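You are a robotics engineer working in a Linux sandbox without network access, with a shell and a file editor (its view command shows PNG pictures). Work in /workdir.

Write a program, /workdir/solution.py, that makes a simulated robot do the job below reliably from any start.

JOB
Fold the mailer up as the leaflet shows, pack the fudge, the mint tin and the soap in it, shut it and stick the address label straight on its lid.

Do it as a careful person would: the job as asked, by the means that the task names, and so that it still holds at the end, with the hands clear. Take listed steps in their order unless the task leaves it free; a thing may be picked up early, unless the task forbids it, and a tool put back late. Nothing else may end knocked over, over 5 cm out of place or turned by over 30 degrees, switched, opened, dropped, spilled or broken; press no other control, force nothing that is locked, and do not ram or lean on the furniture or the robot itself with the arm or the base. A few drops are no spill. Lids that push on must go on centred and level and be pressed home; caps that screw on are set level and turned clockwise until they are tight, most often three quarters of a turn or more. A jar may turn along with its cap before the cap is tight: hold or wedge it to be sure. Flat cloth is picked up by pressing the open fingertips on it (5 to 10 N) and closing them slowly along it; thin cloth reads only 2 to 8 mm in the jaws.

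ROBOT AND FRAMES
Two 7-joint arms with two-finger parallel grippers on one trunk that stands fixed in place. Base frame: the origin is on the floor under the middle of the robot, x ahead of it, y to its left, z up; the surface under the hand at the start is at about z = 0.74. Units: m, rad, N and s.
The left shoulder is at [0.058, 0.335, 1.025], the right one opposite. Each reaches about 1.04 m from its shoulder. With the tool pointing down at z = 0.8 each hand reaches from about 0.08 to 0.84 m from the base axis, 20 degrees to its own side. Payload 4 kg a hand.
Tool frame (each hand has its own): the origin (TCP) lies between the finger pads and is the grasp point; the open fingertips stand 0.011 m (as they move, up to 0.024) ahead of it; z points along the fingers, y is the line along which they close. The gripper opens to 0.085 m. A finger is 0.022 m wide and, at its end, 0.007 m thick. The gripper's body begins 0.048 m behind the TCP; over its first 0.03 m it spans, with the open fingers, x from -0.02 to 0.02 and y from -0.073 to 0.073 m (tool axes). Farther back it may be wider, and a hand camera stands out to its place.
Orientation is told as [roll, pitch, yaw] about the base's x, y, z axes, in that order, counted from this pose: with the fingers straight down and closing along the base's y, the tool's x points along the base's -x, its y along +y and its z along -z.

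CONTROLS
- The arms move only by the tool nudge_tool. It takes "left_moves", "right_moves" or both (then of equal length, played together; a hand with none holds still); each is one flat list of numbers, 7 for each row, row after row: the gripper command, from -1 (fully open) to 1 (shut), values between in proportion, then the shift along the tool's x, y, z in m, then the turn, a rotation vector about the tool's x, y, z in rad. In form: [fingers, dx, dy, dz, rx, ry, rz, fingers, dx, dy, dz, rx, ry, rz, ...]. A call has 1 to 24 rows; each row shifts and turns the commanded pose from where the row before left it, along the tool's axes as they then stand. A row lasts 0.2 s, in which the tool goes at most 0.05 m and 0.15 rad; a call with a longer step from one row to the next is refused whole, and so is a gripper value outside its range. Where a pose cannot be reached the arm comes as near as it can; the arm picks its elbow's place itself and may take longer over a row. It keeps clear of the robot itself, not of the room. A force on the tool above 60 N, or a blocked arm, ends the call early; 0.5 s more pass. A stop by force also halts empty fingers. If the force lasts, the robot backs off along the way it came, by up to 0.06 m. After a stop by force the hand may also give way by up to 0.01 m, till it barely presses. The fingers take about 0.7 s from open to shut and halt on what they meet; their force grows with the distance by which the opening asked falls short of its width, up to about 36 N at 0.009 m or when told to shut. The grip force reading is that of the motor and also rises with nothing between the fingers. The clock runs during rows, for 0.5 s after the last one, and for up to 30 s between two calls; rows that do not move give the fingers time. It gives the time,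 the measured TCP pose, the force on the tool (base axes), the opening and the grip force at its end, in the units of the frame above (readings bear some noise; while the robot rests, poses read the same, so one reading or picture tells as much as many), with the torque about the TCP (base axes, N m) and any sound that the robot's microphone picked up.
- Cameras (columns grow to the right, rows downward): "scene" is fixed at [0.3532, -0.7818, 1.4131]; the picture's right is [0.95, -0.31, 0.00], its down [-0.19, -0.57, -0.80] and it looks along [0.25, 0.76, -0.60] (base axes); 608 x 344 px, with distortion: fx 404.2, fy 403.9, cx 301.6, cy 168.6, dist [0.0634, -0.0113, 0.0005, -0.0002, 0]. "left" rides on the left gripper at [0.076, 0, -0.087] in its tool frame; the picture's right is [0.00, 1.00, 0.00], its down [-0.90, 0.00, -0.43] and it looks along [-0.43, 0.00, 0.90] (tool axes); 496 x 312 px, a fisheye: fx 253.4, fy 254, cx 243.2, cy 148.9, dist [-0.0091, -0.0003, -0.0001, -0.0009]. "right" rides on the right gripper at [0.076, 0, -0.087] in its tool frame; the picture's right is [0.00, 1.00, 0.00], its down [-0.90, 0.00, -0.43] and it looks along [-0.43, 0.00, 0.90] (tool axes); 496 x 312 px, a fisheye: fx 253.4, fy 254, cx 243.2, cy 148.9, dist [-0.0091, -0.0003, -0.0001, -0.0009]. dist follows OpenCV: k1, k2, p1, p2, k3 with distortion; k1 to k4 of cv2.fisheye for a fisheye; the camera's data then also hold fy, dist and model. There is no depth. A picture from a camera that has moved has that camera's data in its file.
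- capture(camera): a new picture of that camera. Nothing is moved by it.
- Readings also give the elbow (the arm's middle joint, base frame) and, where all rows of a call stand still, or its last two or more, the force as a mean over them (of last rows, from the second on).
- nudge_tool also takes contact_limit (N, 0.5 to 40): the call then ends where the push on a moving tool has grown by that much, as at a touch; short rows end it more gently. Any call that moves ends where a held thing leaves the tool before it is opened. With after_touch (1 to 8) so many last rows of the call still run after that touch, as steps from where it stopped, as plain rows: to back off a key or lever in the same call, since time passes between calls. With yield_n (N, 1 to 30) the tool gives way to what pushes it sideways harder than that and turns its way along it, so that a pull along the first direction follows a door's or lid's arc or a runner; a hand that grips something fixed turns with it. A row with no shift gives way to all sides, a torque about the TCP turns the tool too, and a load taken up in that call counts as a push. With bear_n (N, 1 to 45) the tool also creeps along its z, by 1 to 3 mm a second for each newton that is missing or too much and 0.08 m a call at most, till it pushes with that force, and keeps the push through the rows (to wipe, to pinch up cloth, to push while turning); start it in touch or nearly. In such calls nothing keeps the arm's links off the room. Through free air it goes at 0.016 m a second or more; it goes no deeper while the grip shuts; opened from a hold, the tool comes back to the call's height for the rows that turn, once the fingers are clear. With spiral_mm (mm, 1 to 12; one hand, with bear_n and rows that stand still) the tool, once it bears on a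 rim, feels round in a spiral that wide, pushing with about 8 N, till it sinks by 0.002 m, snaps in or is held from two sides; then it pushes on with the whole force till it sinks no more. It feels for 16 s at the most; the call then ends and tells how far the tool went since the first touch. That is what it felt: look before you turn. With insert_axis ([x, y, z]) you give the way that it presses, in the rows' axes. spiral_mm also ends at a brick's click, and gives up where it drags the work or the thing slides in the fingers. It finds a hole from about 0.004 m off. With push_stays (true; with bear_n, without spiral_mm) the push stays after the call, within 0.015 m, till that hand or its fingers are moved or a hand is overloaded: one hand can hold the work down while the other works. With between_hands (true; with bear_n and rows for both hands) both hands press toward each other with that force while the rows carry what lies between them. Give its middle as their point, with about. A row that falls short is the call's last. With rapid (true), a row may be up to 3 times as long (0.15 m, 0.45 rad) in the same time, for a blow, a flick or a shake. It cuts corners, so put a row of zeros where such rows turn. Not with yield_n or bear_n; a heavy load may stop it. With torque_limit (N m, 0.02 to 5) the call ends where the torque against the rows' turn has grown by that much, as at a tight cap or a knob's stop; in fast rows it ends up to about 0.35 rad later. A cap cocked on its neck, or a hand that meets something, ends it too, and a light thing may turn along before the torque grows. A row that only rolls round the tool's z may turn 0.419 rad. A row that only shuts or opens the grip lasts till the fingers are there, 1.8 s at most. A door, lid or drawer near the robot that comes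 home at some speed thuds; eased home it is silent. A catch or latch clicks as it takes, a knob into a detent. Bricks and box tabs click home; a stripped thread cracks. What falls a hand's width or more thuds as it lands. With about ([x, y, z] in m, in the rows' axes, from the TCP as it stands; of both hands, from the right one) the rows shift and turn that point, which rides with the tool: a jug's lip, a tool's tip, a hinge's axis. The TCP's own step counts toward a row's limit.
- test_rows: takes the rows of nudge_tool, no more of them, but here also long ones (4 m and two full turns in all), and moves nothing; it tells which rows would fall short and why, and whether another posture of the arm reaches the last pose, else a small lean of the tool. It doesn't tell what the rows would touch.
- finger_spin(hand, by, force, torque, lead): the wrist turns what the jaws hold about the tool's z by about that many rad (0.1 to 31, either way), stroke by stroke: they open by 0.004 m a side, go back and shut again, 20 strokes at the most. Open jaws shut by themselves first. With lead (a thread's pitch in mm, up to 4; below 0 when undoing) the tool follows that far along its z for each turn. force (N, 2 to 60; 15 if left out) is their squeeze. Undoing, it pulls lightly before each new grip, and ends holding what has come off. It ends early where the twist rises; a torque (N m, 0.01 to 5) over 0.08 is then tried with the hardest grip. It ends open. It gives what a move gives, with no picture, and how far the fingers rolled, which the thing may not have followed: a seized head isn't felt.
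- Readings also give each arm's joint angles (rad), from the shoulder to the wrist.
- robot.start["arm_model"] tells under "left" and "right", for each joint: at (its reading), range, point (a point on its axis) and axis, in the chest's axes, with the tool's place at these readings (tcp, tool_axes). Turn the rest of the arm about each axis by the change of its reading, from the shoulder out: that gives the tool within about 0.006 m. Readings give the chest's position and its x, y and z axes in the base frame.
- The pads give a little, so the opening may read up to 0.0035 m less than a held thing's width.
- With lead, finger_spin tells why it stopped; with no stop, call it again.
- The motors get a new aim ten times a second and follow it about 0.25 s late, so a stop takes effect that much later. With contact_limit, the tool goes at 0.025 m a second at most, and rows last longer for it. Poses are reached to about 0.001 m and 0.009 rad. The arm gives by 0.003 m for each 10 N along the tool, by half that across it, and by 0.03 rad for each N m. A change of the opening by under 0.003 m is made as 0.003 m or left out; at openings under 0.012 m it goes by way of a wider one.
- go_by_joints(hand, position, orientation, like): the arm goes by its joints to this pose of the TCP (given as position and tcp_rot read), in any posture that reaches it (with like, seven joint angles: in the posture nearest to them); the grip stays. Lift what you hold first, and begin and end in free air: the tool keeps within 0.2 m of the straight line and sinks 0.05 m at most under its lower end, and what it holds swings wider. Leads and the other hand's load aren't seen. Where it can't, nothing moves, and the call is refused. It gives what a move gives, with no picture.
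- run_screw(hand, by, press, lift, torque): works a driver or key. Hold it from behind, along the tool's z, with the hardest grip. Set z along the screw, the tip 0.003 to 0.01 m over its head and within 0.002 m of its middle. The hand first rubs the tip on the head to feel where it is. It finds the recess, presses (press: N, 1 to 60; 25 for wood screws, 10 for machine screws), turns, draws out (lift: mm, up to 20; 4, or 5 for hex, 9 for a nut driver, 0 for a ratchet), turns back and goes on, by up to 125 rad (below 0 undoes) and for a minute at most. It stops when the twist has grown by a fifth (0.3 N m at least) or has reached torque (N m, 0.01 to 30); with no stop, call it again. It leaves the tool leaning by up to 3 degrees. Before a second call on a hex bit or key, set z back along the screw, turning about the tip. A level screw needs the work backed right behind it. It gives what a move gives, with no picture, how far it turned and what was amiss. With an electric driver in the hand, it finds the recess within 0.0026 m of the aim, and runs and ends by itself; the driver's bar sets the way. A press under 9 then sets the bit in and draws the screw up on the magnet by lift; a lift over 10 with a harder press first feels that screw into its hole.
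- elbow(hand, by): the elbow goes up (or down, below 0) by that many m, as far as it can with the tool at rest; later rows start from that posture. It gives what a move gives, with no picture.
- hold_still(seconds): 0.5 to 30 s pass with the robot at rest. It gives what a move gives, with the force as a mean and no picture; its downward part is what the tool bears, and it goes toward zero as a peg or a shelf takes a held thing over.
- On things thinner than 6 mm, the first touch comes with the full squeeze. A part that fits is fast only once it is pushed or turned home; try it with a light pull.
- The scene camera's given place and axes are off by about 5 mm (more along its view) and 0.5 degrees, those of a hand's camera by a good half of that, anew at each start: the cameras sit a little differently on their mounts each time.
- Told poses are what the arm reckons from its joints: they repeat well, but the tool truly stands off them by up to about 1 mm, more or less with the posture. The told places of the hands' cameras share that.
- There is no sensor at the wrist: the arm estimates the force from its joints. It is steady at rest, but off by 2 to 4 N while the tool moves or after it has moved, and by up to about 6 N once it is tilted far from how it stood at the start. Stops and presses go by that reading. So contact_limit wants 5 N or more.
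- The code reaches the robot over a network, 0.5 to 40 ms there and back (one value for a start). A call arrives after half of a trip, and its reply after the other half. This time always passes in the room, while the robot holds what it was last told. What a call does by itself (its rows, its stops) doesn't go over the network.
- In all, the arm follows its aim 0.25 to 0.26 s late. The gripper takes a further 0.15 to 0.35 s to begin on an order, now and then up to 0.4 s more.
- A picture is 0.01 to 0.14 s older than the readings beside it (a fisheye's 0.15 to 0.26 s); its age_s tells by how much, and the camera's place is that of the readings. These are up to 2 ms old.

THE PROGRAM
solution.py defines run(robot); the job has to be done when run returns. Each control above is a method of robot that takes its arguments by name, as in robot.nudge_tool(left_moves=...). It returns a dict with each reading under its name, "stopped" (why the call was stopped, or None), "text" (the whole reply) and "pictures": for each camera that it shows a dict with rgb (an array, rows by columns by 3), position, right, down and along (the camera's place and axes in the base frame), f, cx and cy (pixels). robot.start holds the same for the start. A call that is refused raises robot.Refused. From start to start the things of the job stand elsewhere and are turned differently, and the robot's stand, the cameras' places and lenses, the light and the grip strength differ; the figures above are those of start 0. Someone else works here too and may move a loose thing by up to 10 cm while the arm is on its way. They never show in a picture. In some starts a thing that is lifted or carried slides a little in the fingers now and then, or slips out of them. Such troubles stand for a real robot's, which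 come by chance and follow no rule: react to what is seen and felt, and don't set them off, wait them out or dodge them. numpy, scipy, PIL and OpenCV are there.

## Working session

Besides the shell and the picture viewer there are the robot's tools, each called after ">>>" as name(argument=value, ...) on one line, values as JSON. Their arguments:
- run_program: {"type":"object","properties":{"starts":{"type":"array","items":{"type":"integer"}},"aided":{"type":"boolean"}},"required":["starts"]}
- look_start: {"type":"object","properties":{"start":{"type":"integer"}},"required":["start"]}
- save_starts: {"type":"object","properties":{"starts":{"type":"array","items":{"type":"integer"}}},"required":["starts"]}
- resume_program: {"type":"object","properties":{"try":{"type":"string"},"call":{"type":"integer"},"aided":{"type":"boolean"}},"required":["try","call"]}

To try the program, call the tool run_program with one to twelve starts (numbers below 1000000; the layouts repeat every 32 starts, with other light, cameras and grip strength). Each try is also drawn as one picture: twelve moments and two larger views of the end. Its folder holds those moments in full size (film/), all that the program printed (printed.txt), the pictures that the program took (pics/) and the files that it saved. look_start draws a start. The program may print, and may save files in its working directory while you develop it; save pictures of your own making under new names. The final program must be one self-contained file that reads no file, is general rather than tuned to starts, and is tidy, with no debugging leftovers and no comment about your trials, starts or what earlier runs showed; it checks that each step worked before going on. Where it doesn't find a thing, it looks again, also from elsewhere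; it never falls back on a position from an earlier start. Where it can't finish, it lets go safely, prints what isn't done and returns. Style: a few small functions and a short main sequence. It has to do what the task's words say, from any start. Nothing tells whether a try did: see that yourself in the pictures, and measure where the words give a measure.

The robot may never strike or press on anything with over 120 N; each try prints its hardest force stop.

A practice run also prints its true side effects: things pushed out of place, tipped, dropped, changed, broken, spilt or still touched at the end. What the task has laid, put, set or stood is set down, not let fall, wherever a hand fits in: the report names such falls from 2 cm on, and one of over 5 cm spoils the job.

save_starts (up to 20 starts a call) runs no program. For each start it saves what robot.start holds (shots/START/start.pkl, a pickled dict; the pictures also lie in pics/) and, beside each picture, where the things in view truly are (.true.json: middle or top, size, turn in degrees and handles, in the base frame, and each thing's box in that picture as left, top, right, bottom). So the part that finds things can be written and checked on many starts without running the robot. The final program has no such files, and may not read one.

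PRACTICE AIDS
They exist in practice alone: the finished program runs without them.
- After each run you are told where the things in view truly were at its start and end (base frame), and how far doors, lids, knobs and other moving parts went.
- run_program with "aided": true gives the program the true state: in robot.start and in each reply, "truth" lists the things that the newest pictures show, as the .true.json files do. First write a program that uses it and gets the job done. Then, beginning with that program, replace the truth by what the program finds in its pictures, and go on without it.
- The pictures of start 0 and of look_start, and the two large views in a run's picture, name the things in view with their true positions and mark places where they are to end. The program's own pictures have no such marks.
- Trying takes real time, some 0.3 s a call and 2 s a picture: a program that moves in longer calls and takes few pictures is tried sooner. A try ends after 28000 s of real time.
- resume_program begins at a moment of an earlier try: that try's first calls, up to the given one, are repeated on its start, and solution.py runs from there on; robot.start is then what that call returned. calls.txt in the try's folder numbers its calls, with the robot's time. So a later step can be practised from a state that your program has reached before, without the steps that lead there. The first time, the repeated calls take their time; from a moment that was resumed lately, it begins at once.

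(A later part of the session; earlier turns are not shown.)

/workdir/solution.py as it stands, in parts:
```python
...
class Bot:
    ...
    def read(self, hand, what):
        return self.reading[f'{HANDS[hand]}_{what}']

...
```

>>> run_program(starts=[500,501,502,503,504,505,506,507,508,509,510,511])

```text
start 500: the program ran to its end; ended at 1055 s after 600 calls; force stops 0; side effects: none; picture: runs/164_start500/film.png
truly, at the start (base frame, m): mailer middle [0.602, 0.019, 0.741], turned -127.0 degrees; fudge middle [0.805, 0.319, 0.748], turned -144.0 degrees; mailer inside top [0.605, 0.017, 0.743], turned -127.0 degrees; mint tin middle [0.631, 0.282, 0.748], turned 61.0 degrees; soap middle [0.536, 0.377, 0.748], turned 87.0 degrees; address label middle [0.609, -0.344, 0.816], turned -88.0 degrees; mailer right inner wall middle [0.477, -0.147, 0.741], turned to 0.0 degrees (shut 90.0, open 0.0); mailer right wall top middle [0.5, -0.117, 0.741], turned to 0.0 degrees (shut 90.0, open 0.0); mailer right outer wall middle [0.522, -0.087, 0.741], turned to -0.0 degrees (shut 90.0, open 0.0); mailer right back ear middle [0.603, -0.133, 0.741], turned to 0.0 degrees (shut 90.0, open 0.0); mailer right front ear middle [0.456, -0.022, 0.741], turned to -0.0 degrees (shut 90.0, open 0.0); mailer right lid wing middle [0.683, -0.182, 0.741], turned to 0.0 degrees (shut 90.0, open 0.0); label feeder middle [0.642, -0.343, 0.777], turned -88.0 degrees; mailer back wall middle [0.677, -0.037, 0.741], turned to -0.0 degrees (shut 90.0, open 0.0); mailer front wall middle [0.528, 0.075, 0.741], turned to 0.0 degrees (shut 90.0, open 0.0); mailer lid middle [0.751, -0.092, 0.741], turned to -0.0 degrees (shut 90.0, open 0.0)
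truly, at the end (base frame, m): address label middle [0.536, 0.0, 0.81], turned -91.0 degrees
truly, parts that move: mailer right inner wall turns from 90 (shut) to 0 (open) degrees: 0 at the start, -0.2 to 154.6 on the way, 89 at the end; mailer right wall top turns from 90 (shut) to 0 (open) degrees: 0 at the start, -0.1 to 94 on the way, 90.4 at the end; mailer right outer wall turns from 90 (shut) to 0 (open) degrees: -0 at the start, -0 to 90.5 on the way, 89.6 at the end; mailer right back ear turns from 90 (shut) to 0 (open) degrees: 0 at the start, -5.7 to 152.5 on the way, 89.5 at the end; mailer right front ear turns from 90 (shut) to 0 (open) degrees: -0 at the start, -2.7 to 156.4 on the way, 89.5 at the end; mailer right lid wing turns from 90 (shut) to 0 (open) degrees: 0 at the start, 0 to 155.8 on the way, 92.4 at the end; mailer back wall turns from 90 (shut) to 0 (open) degrees: -0 at the start, -0 to 143.8 on the way, 90.8 at the end; mailer front wall turns from 90 (shut) to 0 (open) degrees: 0 at the start, 0 to 143 on the way, 89.3 at the end

start 501: the program ran to its end; ended at 1041 s after 582 calls; force stops 0; side effects: none; picture: runs/164_start501/film.png
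truly, at the start (base frame, m): mailer middle [0.505, -0.048, 0.741], turned -54.0 degrees; fudge middle [0.374, 0.287, 0.748], turned 60.0 degrees; mailer inside top [0.509, -0.045, 0.743], turned -54.0 degrees; mint tin middle [0.698, 0.299, 0.748], turned -178.0 degrees; soap middle [0.53, 0.321, 0.748], turned -82.0 degrees; address label middle [0.548, -0.394, 0.816], turned -113.0 degrees; mailer front wall middle [0.43, -0.103, 0.741], turned to 0.0 degrees (shut 90.0, open 0.0); mailer right front ear middle [0.503, -0.2, 0.741], turned to -0.0 degrees (shut 90.0, open 0.0); mailer right outer wall middle [0.584, -0.155, 0.741], turned to -0.0 degrees (shut 90.0, open 0.0); mailer left front ear middle [0.359, -0.004, 0.741], turned to -0.0 degrees (shut 90.0, open 0.0); mailer right wall top middle [0.606, -0.185, 0.741], turned to 0.0 degrees (shut 90.0, open 0.0); mailer left outer wall middle [0.427, 0.06, 0.741], turned to -0.0 degrees (shut 90.0, open 0.0); mailer back wall middle [0.581, 0.008, 0.741], turned to -0.0 degrees (shut 90.0, open 0.0); mailer right inner wall middle [0.629, -0.215, 0.741], turned to 0.0 degrees (shut 90.0, open 0.0); mailer right back ear middle [0.651, -0.091, 0.741], turned to 0.0 degrees (shut 90.0, open 0.0); mailer left inner wall middle [0.382, 0.12, 0.741], turned to 0.0 degrees (shut 90.0, open 0.0)
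truly, at the end (base frame, m): address label middle [0.53, 0.002, 0.81], turned -91.0 degrees
truly, parts that move: mailer front wall turns from 90 (shut) to 0 (open) degrees: 0 at the start, 0 to 143.4 on the way, 89.4 at the end; mailer right front ear turns from 90 (shut) to 0 (open) degrees: -0 at the start, -1.1 to 157.2 on the way, 89.6 at the end; mailer right outer wall turns from 90 (shut) to 0 (open) degrees: -0 at the start, -0 to 90.5 on the way, 89.6 at the end; mailer left front ear turns from 90 (shut) to 0 (open) degrees: -0 at the start, -16.9 to 157.3 on the way, 89.5 at the end; mailer right wall top turns from 90 (shut) to 0 (open) degrees: 0 at the start, 0 to 94 on the way, 90.4 at the end; mailer left outer wall turns from 90 (shut) to 0 (open) degrees: -0 at the start, -0 to 90.4 on the way, 89.6 at the end; mailer back wall turns from 90 (shut) to 0 (open) degrees: -0 at the start, -0.1 to 143.3 on the way, 90.8 at the end; mailer right inner wall turns from 90 (shut) to 0 (open) degrees: 0 at the start, -0.2 to 154.6 on the way, 89 at the end

start 502: the program ran to its end; ended at 1036 s after 564 calls; force stops 0; side effects: none; picture: runs/164_start502/film.png
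truly, at the start (base frame, m): mailer middle [0.519, -0.096, 0.741], turned -101.0 degrees; fudge middle [0.762, 0.332, 0.748], turned 163.0 degrees; mailer inside top [0.523, -0.097, 0.743], turned -101.0 degrees; mint tin middle [0.61, 0.315, 0.748], turned 33.0 degrees; soap middle [0.802, 0.154, 0.748], turned 66.0 degrees; address label middle [0.694, -0.358, 0.816], turned -111.0 degrees; mailer left inner wall middle [0.56, 0.108, 0.741], turned to 0.0 degrees (shut 90.0, open 0.0); mailer right front ear middle [0.405, -0.197, 0.741], turned to -0.0 degrees (shut 90.0, open 0.0); mailer right outer wall middle [0.493, -0.227, 0.741], turned to -0.0 degrees (shut 90.0, open 0.0); mailer left wall top middle [0.553, 0.071, 0.741], turned to 0.0 degrees (shut 90.0, open 0.0); mailer front wall middle [0.428, -0.078, 0.741], turned to 0.0 degrees (shut 90.0, open 0.0); mailer right wall top middle [0.486, -0.264, 0.741], turned to 0.0 degrees (shut 90.0, open 0.0); mailer left front ear middle [0.453, 0.041, 0.741], turned to -0.0 degrees (shut 90.0, open 0.0); mailer right inner wall middle [0.478, -0.3, 0.741], turned to 0.0 degrees (shut 90.0, open 0.0); mailer left outer wall middle [0.545, 0.034, 0.741], turned to -0.0 degrees (shut 90.0, open 0.0); mailer right back ear middle [0.586, -0.233, 0.741], turned to 0.0 degrees (shut 90.0, open 0.0)
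truly, at the end (base frame, m): address label middle [0.538, 0.002, 0.81], turned -91.0 degrees
truly, parts that move: mailer left inner wall turns from 90 (shut) to 0 (open) degrees: 0 at the start, -0.1 to 154.5 on the way, 89.8 at the end; mailer right front ear turns from 90 (shut) to 0 (open) degrees: -0 at the start, -5.2 to 157.1 on the way, 89.8 at the end; mailer right outer wall turns from 90 (shut) to 0 (open) degrees: -0 at the start, -0 to 90.5 on the way, 89.6 at the end; mailer left wall top turns from 90 (shut) to 0 (open) degrees: 0 at the start, 0 to 94 on the way, 89.6 at the end; mailer front wall turns from 90 (shut) to 0 (open) degrees: 0 at the start, 0 to 143.8 on the way, 89.4 at the end; mailer right wall top turns from 90 (shut) to 0 (open) degrees: 0 at the start, 0 to 94 on the way, 90.8 at the end; mailer left front ear turns from 90 (shut) to 0 (open) degrees: -0 at the start, -17.8 to 156.4 on the way, 89.5 at the end; mailer right inner wall turns from 90 (shut) to 0 (open) degrees: 0 at the start, 0 to 154.7 on the way, 88.6 at the end

start 503: the program ran to its end; ended at 1152 s after 637 calls; force stops 0; side effects: none; picture: runs/164_start503/film.png
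truly, at the start (base frame, m): mailer middle [0.607, -0.022, 0.741], turned 56.0 degrees; fudge middle [0.747, 0.354, 0.748], turned -156.0 degrees; mailer inside top [0.603, -0.019, 0.743], turned 56.0 degrees; mint tin middle [0.533, 0.402, 0.748], turned -68.0 degrees; soap middle [0.448, 0.458, 0.748], turned -89.0 degrees; address label middle [0.523, -0.341, 0.816], turned -119.0 degrees; mailer left outer wall middle [0.532, -0.132, 0.741], turned to -0.0 degrees (shut 90.0, open 0.0); mailer left wall top middle [0.511, -0.163, 0.741], turned to 0.0 degrees (shut 90.0, open 0.0); mailer left back ear middle [0.462, -0.071, 0.741], turned to 0.0 degrees (shut 90.0, open 0.0); mailer left inner wall middle [0.49, -0.194, 0.741], turned to 0.0 degrees (shut 90.0, open 0.0); mailer left front ear middle [0.615, -0.174, 0.741], turned to -0.0 degrees (shut 90.0, open 0.0); mailer back wall middle [0.529, 0.031, 0.741], turned to -0.0 degrees (shut 90.0, open 0.0); mailer front wall middle [0.684, -0.074, 0.741], turned to 0.0 degrees (shut 90.0, open 0.0); mailer left lid wing middle [0.39, -0.011, 0.741], turned to 0.0 degrees (shut 90.0, open 0.0); label feeder middle [0.551, -0.357, 0.777], turned -119.0 degrees; mailer lid middle [0.453, 0.082, 0.741], turned to -0.0 degrees (shut 90.0, open 0.0)
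truly, at the end (base frame, m): address label middle [0.533, 0.005, 0.81], turned -91.0 degrees
truly, parts that move: mailer left outer wall turns from 90 (shut) to 0 (open) degrees: -0 at the start, -0 to 90.5 on the way, 89.6 at the end; mailer left wall top turns from 90 (shut) to 0 (open) degrees: 0 at the start, 0 to 93 on the way, 88.8 at the end; mailer left back ear turns from 90 (shut) to 0 (open) degrees: 0 at the start, -17.7 to 152 on the way, 89.5 at the end; mailer left inner wall turns from 90 (shut) to 0 (open) degrees: 0 at the start, 0 to 154.4 on the way, 90.6 at the end; mailer left front ear turns from 90 (shut) to 0 (open) degrees: -0 at the start, -16.5 to 158.2 on the way, 89.5 at the end; mailer back wall turns from 90 (shut) to 0 (open) degrees: -0 at the start, -0 to 143.3 on the way, 90.8 at the end; mailer front wall turns from 90 (shut) to 0 (open) degrees: 0 at the start, -0.1 to 143.4 on the way, 89.4 at the end; mailer left lid wing turns from 90 (shut) to 0 (open) degrees: 0 at the start, 0 to 159.1 on the way, 89.2 at the end

start 504: the program ran to its end; ended at 1072 s after 594 calls; force stops 0; side effects: none; picture: runs/164_start504/film.png
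truly, at the start (base frame, m): mailer middle [0.644, 0.153, 0.741], turned 153.0 degrees; fudge middle [0.644, 0.436, 0.748], turned 161.0 degrees; mailer inside top [0.642, 0.149, 0.743], turned 153.0 degrees; mint tin middle [0.411, 0.462, 0.748], turned 83.0 degrees; soap middle [0.47, 0.358, 0.748], turned 134.0 degrees; address label middle [0.429, -0.294, 0.816], turned -115.0 degrees; mailer right lid wing middle [0.459, 0.04, 0.741], turned to 0.0 degrees (shut 90.0, open 0.0); mailer right back ear middle [0.494, 0.127, 0.741], turned to 0.0 degrees (shut 90.0, open 0.0); mailer tuck flap middle [0.519, -0.09, 0.741], turned to -0.0 degrees (shut 90.0, open 0.0); mailer lid middle [0.559, -0.012, 0.741], turned to -0.0 degrees (shut 90.0, open 0.0); mailer right front ear middle [0.579, 0.29, 0.741], turned to -0.0 degrees (shut 90.0, open 0.0); mailer right inner wall middle [0.459, 0.248, 0.741], turned to 0.0 degrees (shut 90.0, open 0.0); mailer right wall top middle [0.492, 0.231, 0.741], turned to 0.0 degrees (shut 90.0, open 0.0); mailer back wall middle [0.601, 0.07, 0.741], turned to -0.0 degrees (shut 90.0, open 0.0); mailer right outer wall middle [0.526, 0.214, 0.741], turned to -0.0 degrees (shut 90.0, open 0.0); mailer left lid wing middle [0.659, -0.064, 0.741], turned to 0.0 degrees (shut 90.0, open 0.0)
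truly, at the end (base frame, m): address label middle [0.529, 0.007, 0.81], turned -91.0 degrees; label feeder middle [0.459, -0.308, 0.777], turned -115.0 degrees
truly, parts that move: mailer right lid wing turns from 90 (shut) to 0 (open) degrees: 0 at the start, 0 to 159.7 on the way, 94.6 at the end; mailer right back ear turns from 90 (shut) to 0 (open) degrees: 0 at the start, -4.6 to 151.5 on the way, 89.5 at the end; mailer tuck flap turns from 90 (shut) to 0 (open) degrees: -0 at the start, -0.2 to 127.6 on the way, 88.1 at the end; mailer lid turns from 90 (shut) to 0 (open) degrees: -0 at the start, -3.6 to 91.5 on the way, 91.5 at the end; mailer right front ear turns from 90 (shut) to 0 (open) degrees: -0 at the start, -13.5 to 156.1 on the way, 89.6 at the end; mailer right inner wall turns from 90 (shut) to 0 (open) degrees: 0 at the start, -0.3 to 154.5 on the way, 88.7 at the end; mailer right wall top turns from 90 (shut) to 0 (open) degrees: 0 at the start, 0 to 94 on the way, 90.7 at the end; mailer back wall turns from 90 (shut) to 0 (open) degrees: -0 at the start, -0 to 143.4 on the way, 90.8 at the end

start 505: the program ran to its end; ended at 1071 s after 598 calls; force stops 0; side effects: none; picture: runs/164_start505/film.png
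truly, at the start (base frame, m): mailer middle [0.53, 0.167, 0.741], turned -140.0 degrees; fudge middle [0.513, 0.49, 0.748], turned -5.0 degrees; mailer inside top [0.532, 0.164, 0.743], turned -140.0 degrees; mint tin middle [0.672, 0.433, 0.748], turned -62.0 degrees; soap middle [0.423, 0.366, 0.748], turned -6.0 degrees; address label middle [0.577, -0.295, 0.816], turned -80.0 degrees; mailer right back ear middle [0.496, 0.018, 0.741], turned to 0.0 degrees (shut 90.0, open 0.0); mailer right lid wing middle [0.563, -0.048, 0.741], turned to 0.0 degrees (shut 90.0, open 0.0); mailer right inner wall middle [0.37, 0.033, 0.741], turned to 0.0 degrees (shut 90.0, open 0.0); mailer right wall top middle [0.399, 0.057, 0.741], turned to -0.0 degrees (shut 90.0, open 0.0); mailer right outer wall middle [0.428, 0.081, 0.741], turned to -0.0 degrees (shut 90.0, open 0.0); mailer left front ear middle [0.563, 0.316, 0.741], turned to -0.0 degrees (shut 90.0, open 0.0); mailer back wall middle [0.59, 0.095, 0.741], turned to -0.0 degrees (shut 90.0, open 0.0); mailer lid middle [0.649, 0.025, 0.741], turned to -0.0 degrees (shut 90.0, open 0.0); mailer front wall middle [0.469, 0.238, 0.741], turned to 0.0 degrees (shut 90.0, open 0.0); mailer right front ear middle [0.377, 0.159, 0.741], turned to -0.0 degrees (shut 90.0, open 0.0)
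truly, at the end (base frame, m): address label middle [0.53, 0.003, 0.81], turned -91.0 degrees
truly, parts that move: mailer right back ear turns from 90 (shut) to 0 (open) degrees: 0 at the start, -5.2 to 150 on the way, 89.5 at the end; mailer right lid wing turns from 90 (shut) to 0 (open) degrees: 0 at the start, 0 to 157 on the way, 92.9 at the end; mailer right inner wall turns from 90 (shut) to 0 (open) degrees: 0 at the start, 0 to 154.5 on the way, 88.6 at the end; mailer right wall top turns from 90 (shut) to 0 (open) degrees: -0 at the start, -0 to 94 on the way, 90.8 at the end; mailer right outer wall turns from 90 (shut) to 0 (open) degrees: -0 at the start, -0 to 90.5 on the way, 89.6 at the end; mailer left front ear turns from 90 (shut) to 0 (open) degrees: -0 at the start, -17.2 to 156 on the way, 89.5 at the end; mailer back wall turns from 90 (shut) to 0 (open) degrees: -0 at the start, -0 to 143.6 on the way, 90.8 at the end; mailer lid turns from 90 (shut) to 0 (open) degrees: -0 at the start, -3.6 to 91.5 on the way, 91.5 at the end

start 506: the program ran to its end; ended at 1105 s after 611 calls; force stops 0; side effects: none; picture: runs/164_start506/film.png
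truly, at the start (base frame, m): mailer middle [0.606, -0.095, 0.741], turned 7.0 degrees; fudge middle [0.677, 0.324, 0.748], turned 30.0 degrees; mailer inside top [0.605, -0.091, 0.743], turned 7.0 degrees; mint tin middle [0.521, 0.367, 0.748], turned -12.0 degrees; soap middle [0.447, 0.269, 0.748], turned -15.0 degrees; address label middle [0.592, -0.445, 0.816], turned -63.0 degrees; mailer left wall top middle [0.436, -0.116, 0.741], turned to 0.0 degrees (shut 90.0, open 0.0); mailer left outer wall middle [0.474, -0.112, 0.741], turned to -0.0 degrees (shut 90.0, open 0.0); mailer left inner wall middle [0.399, -0.121, 0.741], turned to 0.0 degrees (shut 90.0, open 0.0); mailer left front ear middle [0.497, -0.202, 0.741], turned to -0.0 degrees (shut 90.0, open 0.0); mailer left back ear middle [0.474, -0.019, 0.741], turned to 0.0 degrees (shut 90.0, open 0.0); mailer tuck flap middle [0.572, 0.176, 0.741], turned to -0.0 degrees (shut 90.0, open 0.0); mailer left lid wing middle [0.471, 0.075, 0.741], turned to 0.0 degrees (shut 90.0, open 0.0); mailer front wall middle [0.617, -0.188, 0.741], turned to 0.0 degrees (shut 90.0, open 0.0); mailer lid middle [0.583, 0.089, 0.741], turned to -0.0 degrees (shut 90.0, open 0.0); mailer back wall middle [0.594, -0.002, 0.741], turned to -0.0 degrees (shut 90.0, open 0.0)
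truly, at the end (base frame, m): address label middle [0.534, 0.002, 0.81], turned -90.0 degrees
truly, parts that move: mailer left wall top turns from 90 (shut) to 0 (open) degrees: 0 at the start, 0 to 94 on the way, 89.3 at the end; mailer left outer wall turns from 90 (shut) to 0 (open) degrees: -0 at the start, -0 to 90.5 on the way, 89.6 at the end; mailer left inner wall turns from 90 (shut) to 0 (open) degrees: 0 at the start, 0 to 154.5 on the way, 90.1 at the end; mailer left front ear turns from 90 (shut) to 0 (open) degrees: -0 at the start, -15.4 to 155 on the way, 89.5 at the end; mailer left back ear turns from 90 (shut) to 0 (open) degrees: 0 at the start, -17.3 to 150.9 on the way, 89.5 at the end; mailer tuck flap turns from 90 (shut) to 0 (open) degrees: -0 at the start, -0 to 128.3 on the way, 88.1 at the end; mailer left lid wing turns from 90 (shut) to 0 (open) degrees: 0 at the start, 0 to 160.8 on the way, 89.2 at the end; mailer front wall turns from 90 (shut) to 0 (open) degrees: 0 at the start, 0 to 143 on the way, 89.3 at the end

start 507: the program ran to its end; ended at 1040 s after 569 calls; force stops 0; side effects: none; picture: runs/164_start507/film.png
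truly, at the start (base frame, m): mailer middle [0.471, 0.101, 0.741], turned -88.0 degrees; fudge middle [0.661, 0.299, 0.748], turned -17.0 degrees; mailer inside top [0.475, 0.101, 0.743], turned -88.0 degrees; mint tin middle [0.513, 0.459, 0.748], turned -68.0 degrees; soap middle [0.376, 0.459, 0.748], turned -82.0 degrees; address label middle [0.487, -0.3, 0.816], turned -119.0 degrees; mailer right front ear middle [0.383, -0.024, 0.741], turned to -0.0 degrees (shut 90.0, open 0.0); mailer right outer wall middle [0.475, -0.032, 0.741], turned to -0.0 degrees (shut 90.0, open 0.0); mailer right wall top middle [0.477, -0.07, 0.741], turned to 0.0 degrees (shut 90.0, open 0.0); mailer front wall middle [0.378, 0.097, 0.741], turned to 0.0 degrees (shut 90.0, open 0.0); mailer right inner wall middle [0.478, -0.107, 0.741], turned to 0.0 degrees (shut 90.0, open 0.0); mailer right back ear middle [0.567, -0.018, 0.741], turned to 0.0 degrees (shut 90.0, open 0.0); mailer back wall middle [0.564, 0.104, 0.741], turned to -0.0 degrees (shut 90.0, open 0.0); mailer left front ear middle [0.375, 0.219, 0.741], turned to -0.0 degrees (shut 90.0, open 0.0); mailer left inner wall middle [0.464, 0.309, 0.741], turned to 0.0 degrees (shut 90.0, open 0.0); mailer left outer wall middle [0.466, 0.233, 0.741], turned to -0.0 degrees (shut 90.0, open 0.0)
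truly, at the end (base frame, m): address label middle [0.532, 0.006, 0.81], turned -91.0 degrees
truly, parts that move: mailer right front ear turns from 90 (shut) to 0 (open) degrees: -0 at the start, -6.1 to 156.7 on the way, 89.7 at the end; mailer right outer wall turns from 90 (shut) to 0 (open) degrees: -0 at the start, -0 to 90.5 on the way, 89.6 at the end; mailer right wall top turns from 90 (shut) to 0 (open) degrees: 0 at the start, 0 to 94 on the way, 90.7 at the end; mailer front wall turns from 90 (shut) to 0 (open) degrees: 0 at the start, 0 to 144.2 on the way, 89.4 at the end; mailer right inner wall turns from 90 (shut) to 0 (open) degrees: 0 at the start, -0.1 to 154.6 on the way, 88.7 at the end; mailer right back ear turns from 90 (shut) to 0 (open) degrees: 0 at the start, -4.2 to 150.7 on the way, 89.5 at the end; mailer back wall turns from 90 (shut) to 0 (open) degrees: -0 at the start, -0 to 143.3 on the way, 90.8 at the end; mailer left front ear turns from 90 (shut) to 0 (open) degrees: -0 at the start, -18 to 155.9 on the way, 89.5 at the end

start 508: the program ran to its end; ended at 1070 s after 591 calls; force stops 0; side effects: none; picture: runs/164_start508/film.png
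truly, at the start (base frame, m): mailer middle [0.549, -0.076, 0.741], turned -91.0 degrees; fudge middle [0.7, 0.194, 0.748], turned -53.0 degrees; mailer inside top [0.553, -0.076, 0.743], turned -91.0 degrees; mint tin middle [0.514, 0.283, 0.748], turned 151.0 degrees; soap middle [0.485, 0.404, 0.748], turned 100.0 degrees; address label middle [0.487, -0.401, 0.816], turned -122.0 degrees; mailer right outer wall middle [0.546, -0.209, 0.741], turned to -0.0 degrees (shut 90.0, open 0.0); mailer right front ear middle [0.454, -0.195, 0.741], turned to -0.0 degrees (shut 90.0, open 0.0); mailer right wall top middle [0.545, -0.247, 0.741], turned to 0.0 degrees (shut 90.0, open 0.0); mailer right inner wall middle [0.545, -0.284, 0.741], turned to 0.0 degrees (shut 90.0, open 0.0); mailer front wall middle [0.456, -0.074, 0.741], turned to 0.0 degrees (shut 90.0, open 0.0); mailer right back ear middle [0.639, -0.199, 0.741], turned to 0.0 degrees (shut 90.0, open 0.0); mailer back wall middle [0.643, -0.078, 0.741], turned to -0.0 degrees (shut 90.0, open 0.0); label feeder middle [0.515, -0.419, 0.777], turned -122.0 degrees; mailer right lid wing middle [0.732, -0.193, 0.741], turned to 0.0 degrees (shut 90.0, open 0.0); mailer left front ear middle [0.46, 0.048, 0.741], turned to -0.0 degrees (shut 90.0, open 0.0)
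truly, at the end (base frame, m): address label middle [0.537, 0.005, 0.81], turned -91.0 degrees
truly, parts that move: mailer right outer wall turns from 90 (shut) to 0 (open) degrees: -0 at the start, -0 to 90.5 on the way, 89.6 at the end; mailer right front ear turns from 90 (shut) to 0 (open) degrees: -0 at the start, -1.1 to 159.5 on the way, 89.8 at the end; mailer right wall top turns from 90 (shut) to 0 (open) degrees: 0 at the start, 0 to 94 on the way, 90.7 at the end; mailer right inner wall turns from 90 (shut) to 0 (open) degrees: 0 at the start, -0.2 to 154.5 on the way, 88.7 at the end; mailer front wall turns from 90 (shut) to 0 (open) degrees: 0 at the start, 0 to 143.2 on the way, 89.4 at the end; mailer right back ear turns from 90 (shut) to 0 (open) degrees: 0 at the start, -0.9 to 150.6 on the way, 89.5 at the end; mailer back wall turns from 90 (shut) to 0 (open) degrees: -0 at the start, -0 to 142.8 on the way, 90.8 at the end; mailer right lid wing turns from 90 (shut) to 0 (open) degrees: 0 at the start, 0 to 157.2 on the way, 92.4 at the end

start 509: the program ran to its end; ended at 1094 s after 609 calls; force stops 0; side effects: none; picture: runs/164_start509/film.png
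truly, at the start (base frame, m): mailer middle [0.521, 0.125, 0.741], turned -160.0 degrees; fudge middle [0.665, 0.348, 0.748], turned -90.0 degrees; mailer inside top [0.523, 0.121, 0.743], turned -160.0 degrees; mint tin middle [0.503, 0.395, 0.748], turned 24.0 degrees; soap middle [0.618, 0.467, 0.748], turned 88.0 degrees; address label middle [0.53, -0.287, 0.816], turned -53.0 degrees; mailer right back ear middle [0.438, -0.003, 0.741], turned to 0.0 degrees (shut 90.0, open 0.0); mailer right wall top middle [0.36, 0.067, 0.741], turned to -0.0 degrees (shut 90.0, open 0.0); mailer right inner wall middle [0.325, 0.054, 0.741], turned to -0.0 degrees (shut 90.0, open 0.0); mailer right outer wall middle [0.396, 0.08, 0.741], turned to -0.0 degrees (shut 90.0, open 0.0); mailer right lid wing middle [0.478, -0.088, 0.741], turned to 0.0 degrees (shut 90.0, open 0.0); mailer back wall middle [0.553, 0.037, 0.741], turned to -0.0 degrees (shut 90.0, open 0.0); mailer right front ear middle [0.376, 0.17, 0.741], turned to -0.0 degrees (shut 90.0, open 0.0); mailer left front ear middle [0.604, 0.253, 0.741], turned to -0.0 degrees (shut 90.0, open 0.0); mailer lid middle [0.584, -0.049, 0.741], turned to -0.0 degrees (shut 90.0, open 0.0); mailer front wall middle [0.489, 0.213, 0.741], turned to 0.0 degrees (shut 90.0, open 0.0)
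truly, at the end (base frame, m): address label middle [0.533, 0.002, 0.81], turned -91.0 degrees
truly, parts that move: mailer right back ear turns from 90 (shut) to 0 (open) degrees: 0 at the start, -5.8 to 154 on the way, 89.5 at the end; mailer right wall top turns from 90 (shut) to 0 (open) degrees: -0 at the start, -0 to 94 on the way, 91 at the end; mailer right inner wall turns from 90 (shut) to 0 (open) degrees: -0 at the start, -0 to 154.4 on the way, 88.4 at the end; mailer right outer wall turns from 90 (shut) to 0 (open) degrees: -0 at the start, -0 to 90.5 on the way, 89.6 at the end; mailer right lid wing turns from 90 (shut) to 0 (open) degrees: 0 at the start, 0 to 154.9 on the way, 91.6 at the end; mailer back wall turns from 90 (shut) to 0 (open) degrees: -0 at the start, -0 to 143.8 on the way, 90.8 at the end; mailer right front ear turns from 90 (shut) to 0 (open) degrees: -0 at the start, -6.1 to 156.6 on the way, 89.7 at the end; mailer left front ear turns from 90 (shut) to 0 (open) degrees: -0 at the start, -18.5 to 156.2 on the way, 89.5 at the end

start 510: the program ran to its end; ended at 1055 s after 600 calls; force stops 0; side effects: none; picture: runs/164_start510/film.png
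truly, at the start (base frame, m): mailer middle [0.546, -0.055, 0.741], turned -82.0 degrees; fudge middle [0.715, 0.186, 0.748], turned -125.0 degrees; mailer inside top [0.55, -0.054, 0.743], turned -82.0 degrees; mint tin middle [0.699, 0.369, 0.748], turned -17.0 degrees; soap middle [0.481, 0.318, 0.748], turned 30.0 degrees; address label middle [0.62, -0.41, 0.816], turned -102.0 degrees; mailer right outer wall middle [0.565, -0.186, 0.741], turned to -0.0 degrees (shut 90.0, open 0.0); mailer right front ear middle [0.472, -0.188, 0.741], turned to -0.0 degrees (shut 90.0, open 0.0); mailer right wall top middle [0.571, -0.224, 0.741], turned to 0.0 degrees (shut 90.0, open 0.0); mailer left inner wall middle [0.517, 0.151, 0.741], turned to 0.0 degrees (shut 90.0, open 0.0); mailer front wall middle [0.454, -0.068, 0.741], turned to 0.0 degrees (shut 90.0, open 0.0); mailer right inner wall middle [0.576, -0.26, 0.741], turned to 0.0 degrees (shut 90.0, open 0.0); mailer left wall top middle [0.522, 0.115, 0.741], turned to 0.0 degrees (shut 90.0, open 0.0); mailer right back ear middle [0.655, -0.161, 0.741], turned to 0.0 degrees (shut 90.0, open 0.0); mailer left outer wall middle [0.527, 0.077, 0.741], turned to -0.0 degrees (shut 90.0, open 0.0); mailer back wall middle [0.639, -0.041, 0.741], turned to -0.0 degrees (shut 90.0, open 0.0)
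truly, at the end (base frame, m): address label middle [0.529, 0.003, 0.81], turned -90.0 degrees
truly, parts that move: mailer right outer wall turns from 90 (shut) to 0 (open) degrees: -0 at the start, -0 to 90.5 on the way, 89.6 at the end; mailer right front ear turns from 90 (shut) to 0 (open) degrees: -0 at the start, -5.1 to 155.7 on the way, 89.5 at the end; mailer right wall top turns from 90 (shut) to 0 (open) degrees: 0 at the start, -0.3 to 94 on the way, 89.9 at the end; mailer left inner wall turns from 90 (shut) to 0 (open) degrees: 0 at the start, 0 to 154.3 on the way, 90.3 at the end; mailer front wall turns from 90 (shut) to 0 (open) degrees: 0 at the start, 0 to 142.4 on the way, 89.4 at the end; mailer right inner wall turns from 90 (shut) to 0 (open) degrees: 0 at the start, -0.3 to 154.5 on the way, 89.5 at the end; mailer left wall top turns from 90 (shut) to 0 (open) degrees: 0 at the start, 0 to 94 on the way, 89.1 at the end; mailer right back ear turns from 90 (shut) to 0 (open) degrees: 0 at the start, -5.7 to 151.6 on the way, 89.5 at the end

start 511: the program ran to its end; ended at 1036 s after 581 calls; force stops 0; side effects: none; picture: runs/164_start511/film.png
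truly, at the start (base frame, m): mailer middle [0.521, 0.024, 0.741], turned -84.0 degrees; fudge middle [0.61, 0.47, 0.748], turned -145.0 degrees; mailer inside top [0.525, 0.024, 0.743], turned -84.0 degrees; mint tin middle [0.766, 0.346, 0.748], turned -19.0 degrees; soap middle [0.628, 0.313, 0.748], turned -59.0 degrees; address label middle [0.651, -0.248, 0.816], turned -116.0 degrees; mailer right front ear middle [0.442, -0.106, 0.741], turned to -0.0 degrees (shut 90.0, open 0.0); mailer front wall middle [0.429, 0.014, 0.741], turned to 0.0 degrees (shut 90.0, open 0.0); mailer right outer wall middle [0.535, -0.108, 0.741], turned to -0.0 degrees (shut 90.0, open 0.0); mailer right wall top middle [0.539, -0.146, 0.741], turned to 0.0 degrees (shut 90.0, open 0.0); mailer right inner wall middle [0.543, -0.183, 0.741], turned to 0.0 degrees (shut 90.0, open 0.0); mailer right back ear middle [0.626, -0.087, 0.741], turned to 0.0 degrees (shut 90.0, open 0.0); mailer back wall middle [0.615, 0.034, 0.741], turned to -0.0 degrees (shut 90.0, open 0.0); mailer left front ear middle [0.417, 0.135, 0.741], turned to -0.0 degrees (shut 90.0, open 0.0); mailer left inner wall middle [0.5, 0.231, 0.741], turned to 0.0 degrees (shut 90.0, open 0.0); mailer left outer wall middle [0.508, 0.156, 0.741], turned to -0.0 degrees (shut 90.0, open 0.0)
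truly, at the end (base frame, m): address label middle [0.533, 0.004, 0.81], turned -92.0 degrees
truly, parts that move: mailer right front ear turns from 90 (shut) to 0 (open) degrees: -0 at the start, -13.3 to 158.6 on the way, 89.6 at the end; mailer front wall turns from 90 (shut) to 0 (open) degrees: 0 at the start, 0 to 142.7 on the way, 89.4 at the end; mailer right outer wall turns from 90 (shut) to 0 (open) degrees: -0 at the start, -0 to 90.5 on the way, 89.6 at the end; mailer right wall top turns from 90 (shut) to 0 (open) degrees: 0 at the start, 0 to 94 on the way, 91.1 at the end; mailer right inner wall turns from 90 (shut) to 0 (open) degrees: 0 at the start, 0 to 154.6 on the way, 88.3 at the end; mailer right back ear turns from 90 (shut) to 0 (open) degrees: 0 at the start, -4.7 to 150.2 on the way, 89.5 at the end; mailer back wall turns from 90 (shut) to 0 (open) degrees: -0 at the start, -0.1 to 143.5 on the way, 90.8 at the end; mailer left front ear turns from 90 (shut) to 0 (open) degrees: -0 at the start, -15.9 to 154.9 on the way, 89.5 at the end
```

```bash
cd /workdir; python3 ends.py 164; cat ends.py | head -20; ls runs/164_start503; for d in runs/164_*; do echo -n "${d: -3}:$(grep -vcE '^[0-9]+ [0-9.]+ s (nudge_tool|hold_still|capture|go_by_joints)$' $d/calls.txt)/$(ls $d/pics/*left.png | wc -l)/$(ls $d/pics/*right.png | wc -l) "; done; echo; grep -vE '^[0-9]+ [0-9.]+ s (nudge_tool|hold_still|capture|go_by_joints)$' runs/123_start431/calls.txt | head -5 | cut -c1-200; ls runs/123_start431/pics/*left.png | wc -l; ls runs/123_start431/pics/*right.png | wc -l
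```

```text
import sys,glob,cv2,numpy as np
I=[]
for d in sorted(glob.glob(f'runs/{sys.argv[1]}_*')):
    f=sorted(glob.glob(d+'/pics/*.png'))[-1]
    I.append(cv2.putText(cv2.resize(cv2.imread(f),(496,312)),d.split('start')[1],(3,20),0,.7,(0,0,255),2))
while len(I)%3: I.append(I[0]*0)
cv2.imwrite('v/ends.png',np.vstack([np.hstack(I[i:i+3]) for i in range(0,len(I),3)]))
calls.txt
film
film.png
pics
printed.txt
solution.py
500:0/71/39 501:0/66/39 502:0/62/38 503:0/73/45 504:0/65/42 505:0/67/40 506:0/69/42 507:0/62/39 508:0/66/39 509:0/71/40 510:0/70/38 511:0/65/38 
95
38
```

View /workdir/v/ends.png

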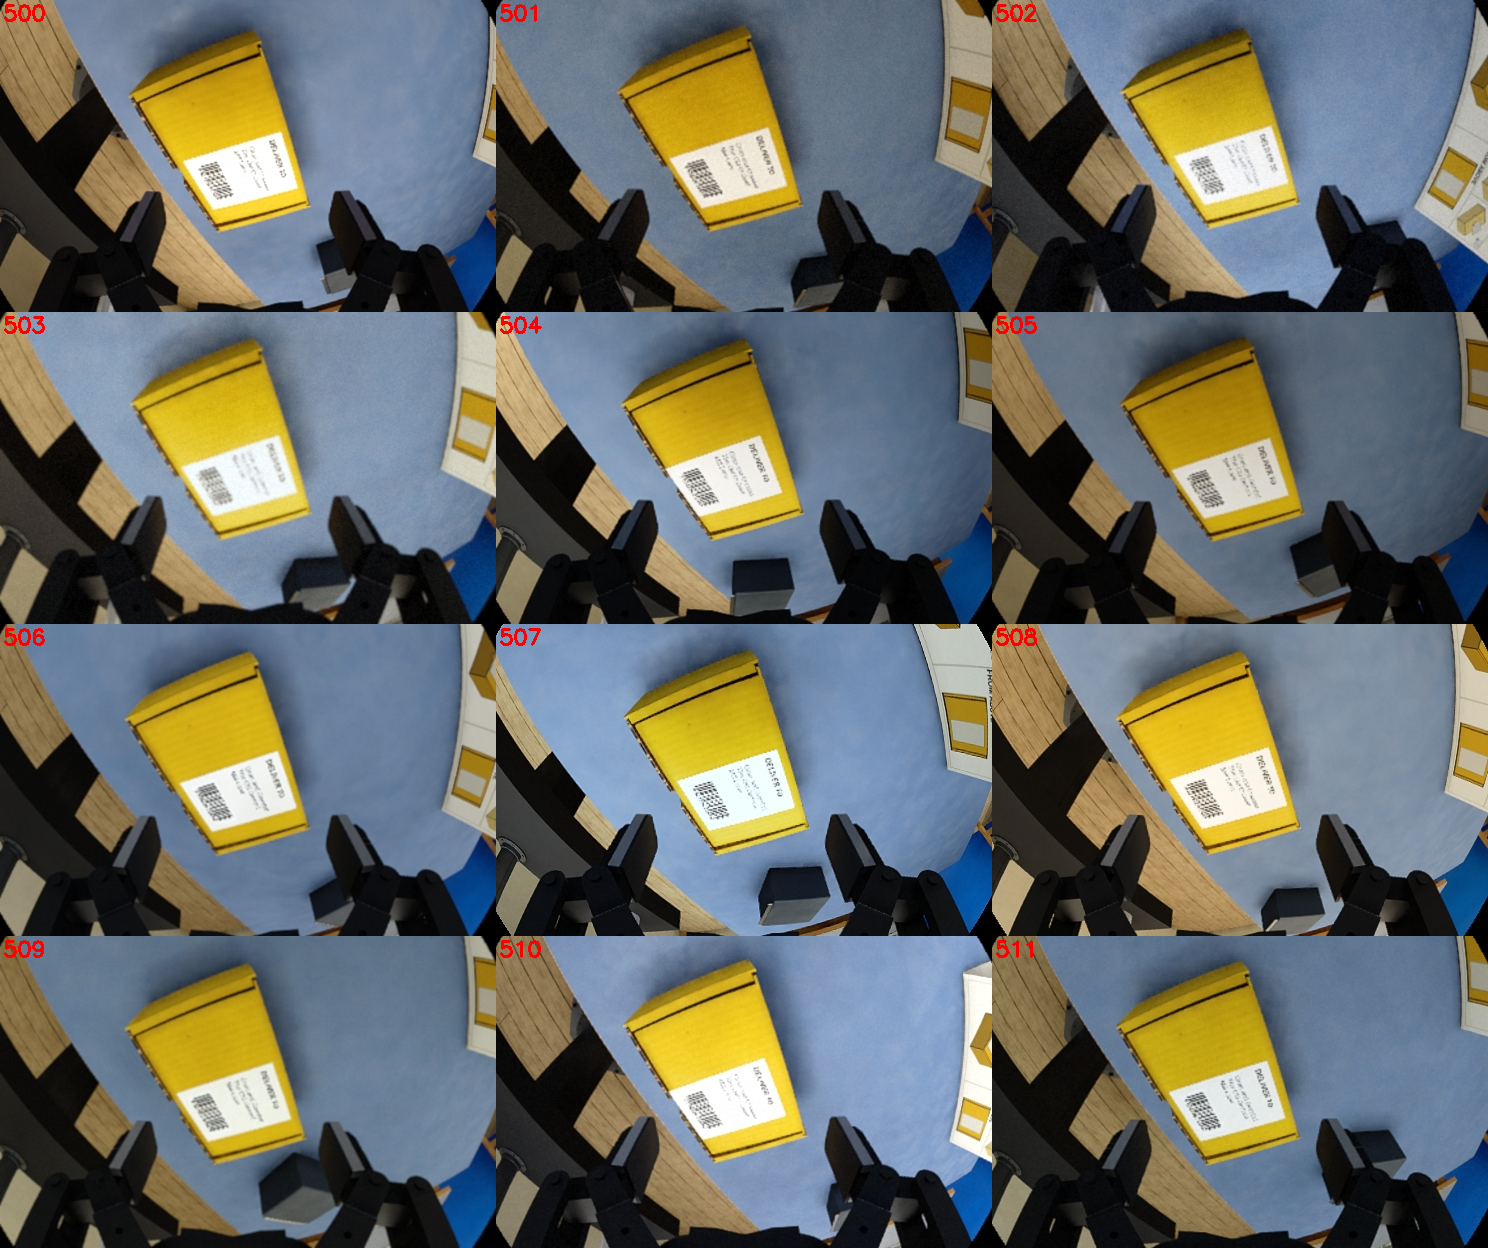

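```bash
cd /workdir && md5sum solution.py final_164.py && wc -l solution.py && python3 -c "import ast;ast.parse(open('solution.py').read());print('ok')" && grep -n "open(\|truth\|pickle\|imwrite\|\.save(" solution.py; cat ends.py
```

```text
1d9ffabdaa8df1e0e7047bf58b495141  solution.py
1d9ffabdaa8df1e0e7047bf58b495141  final_164.py
1256 solution.py
ok
import sys,glob,cv2,numpy as np
I=[]
for d in sorted(glob.glob(f'runs/{sys.argv[1]}_*')):
    f=sorted(glob.glob(d+'/pics/*.png'))[-1]
    I.append(cv2.putText(cv2.resize(cv2.imread(f),(496,312)),d.split('start')[1],(3,20),0,.7,(0,0,255),2))
while len(I)%3: I.append(I[0]*0)
cv2.imwrite('v/ends.png',np.vstack([np.hstack(I[i:i+3]) for i in range(0,len(I),3)]))
```

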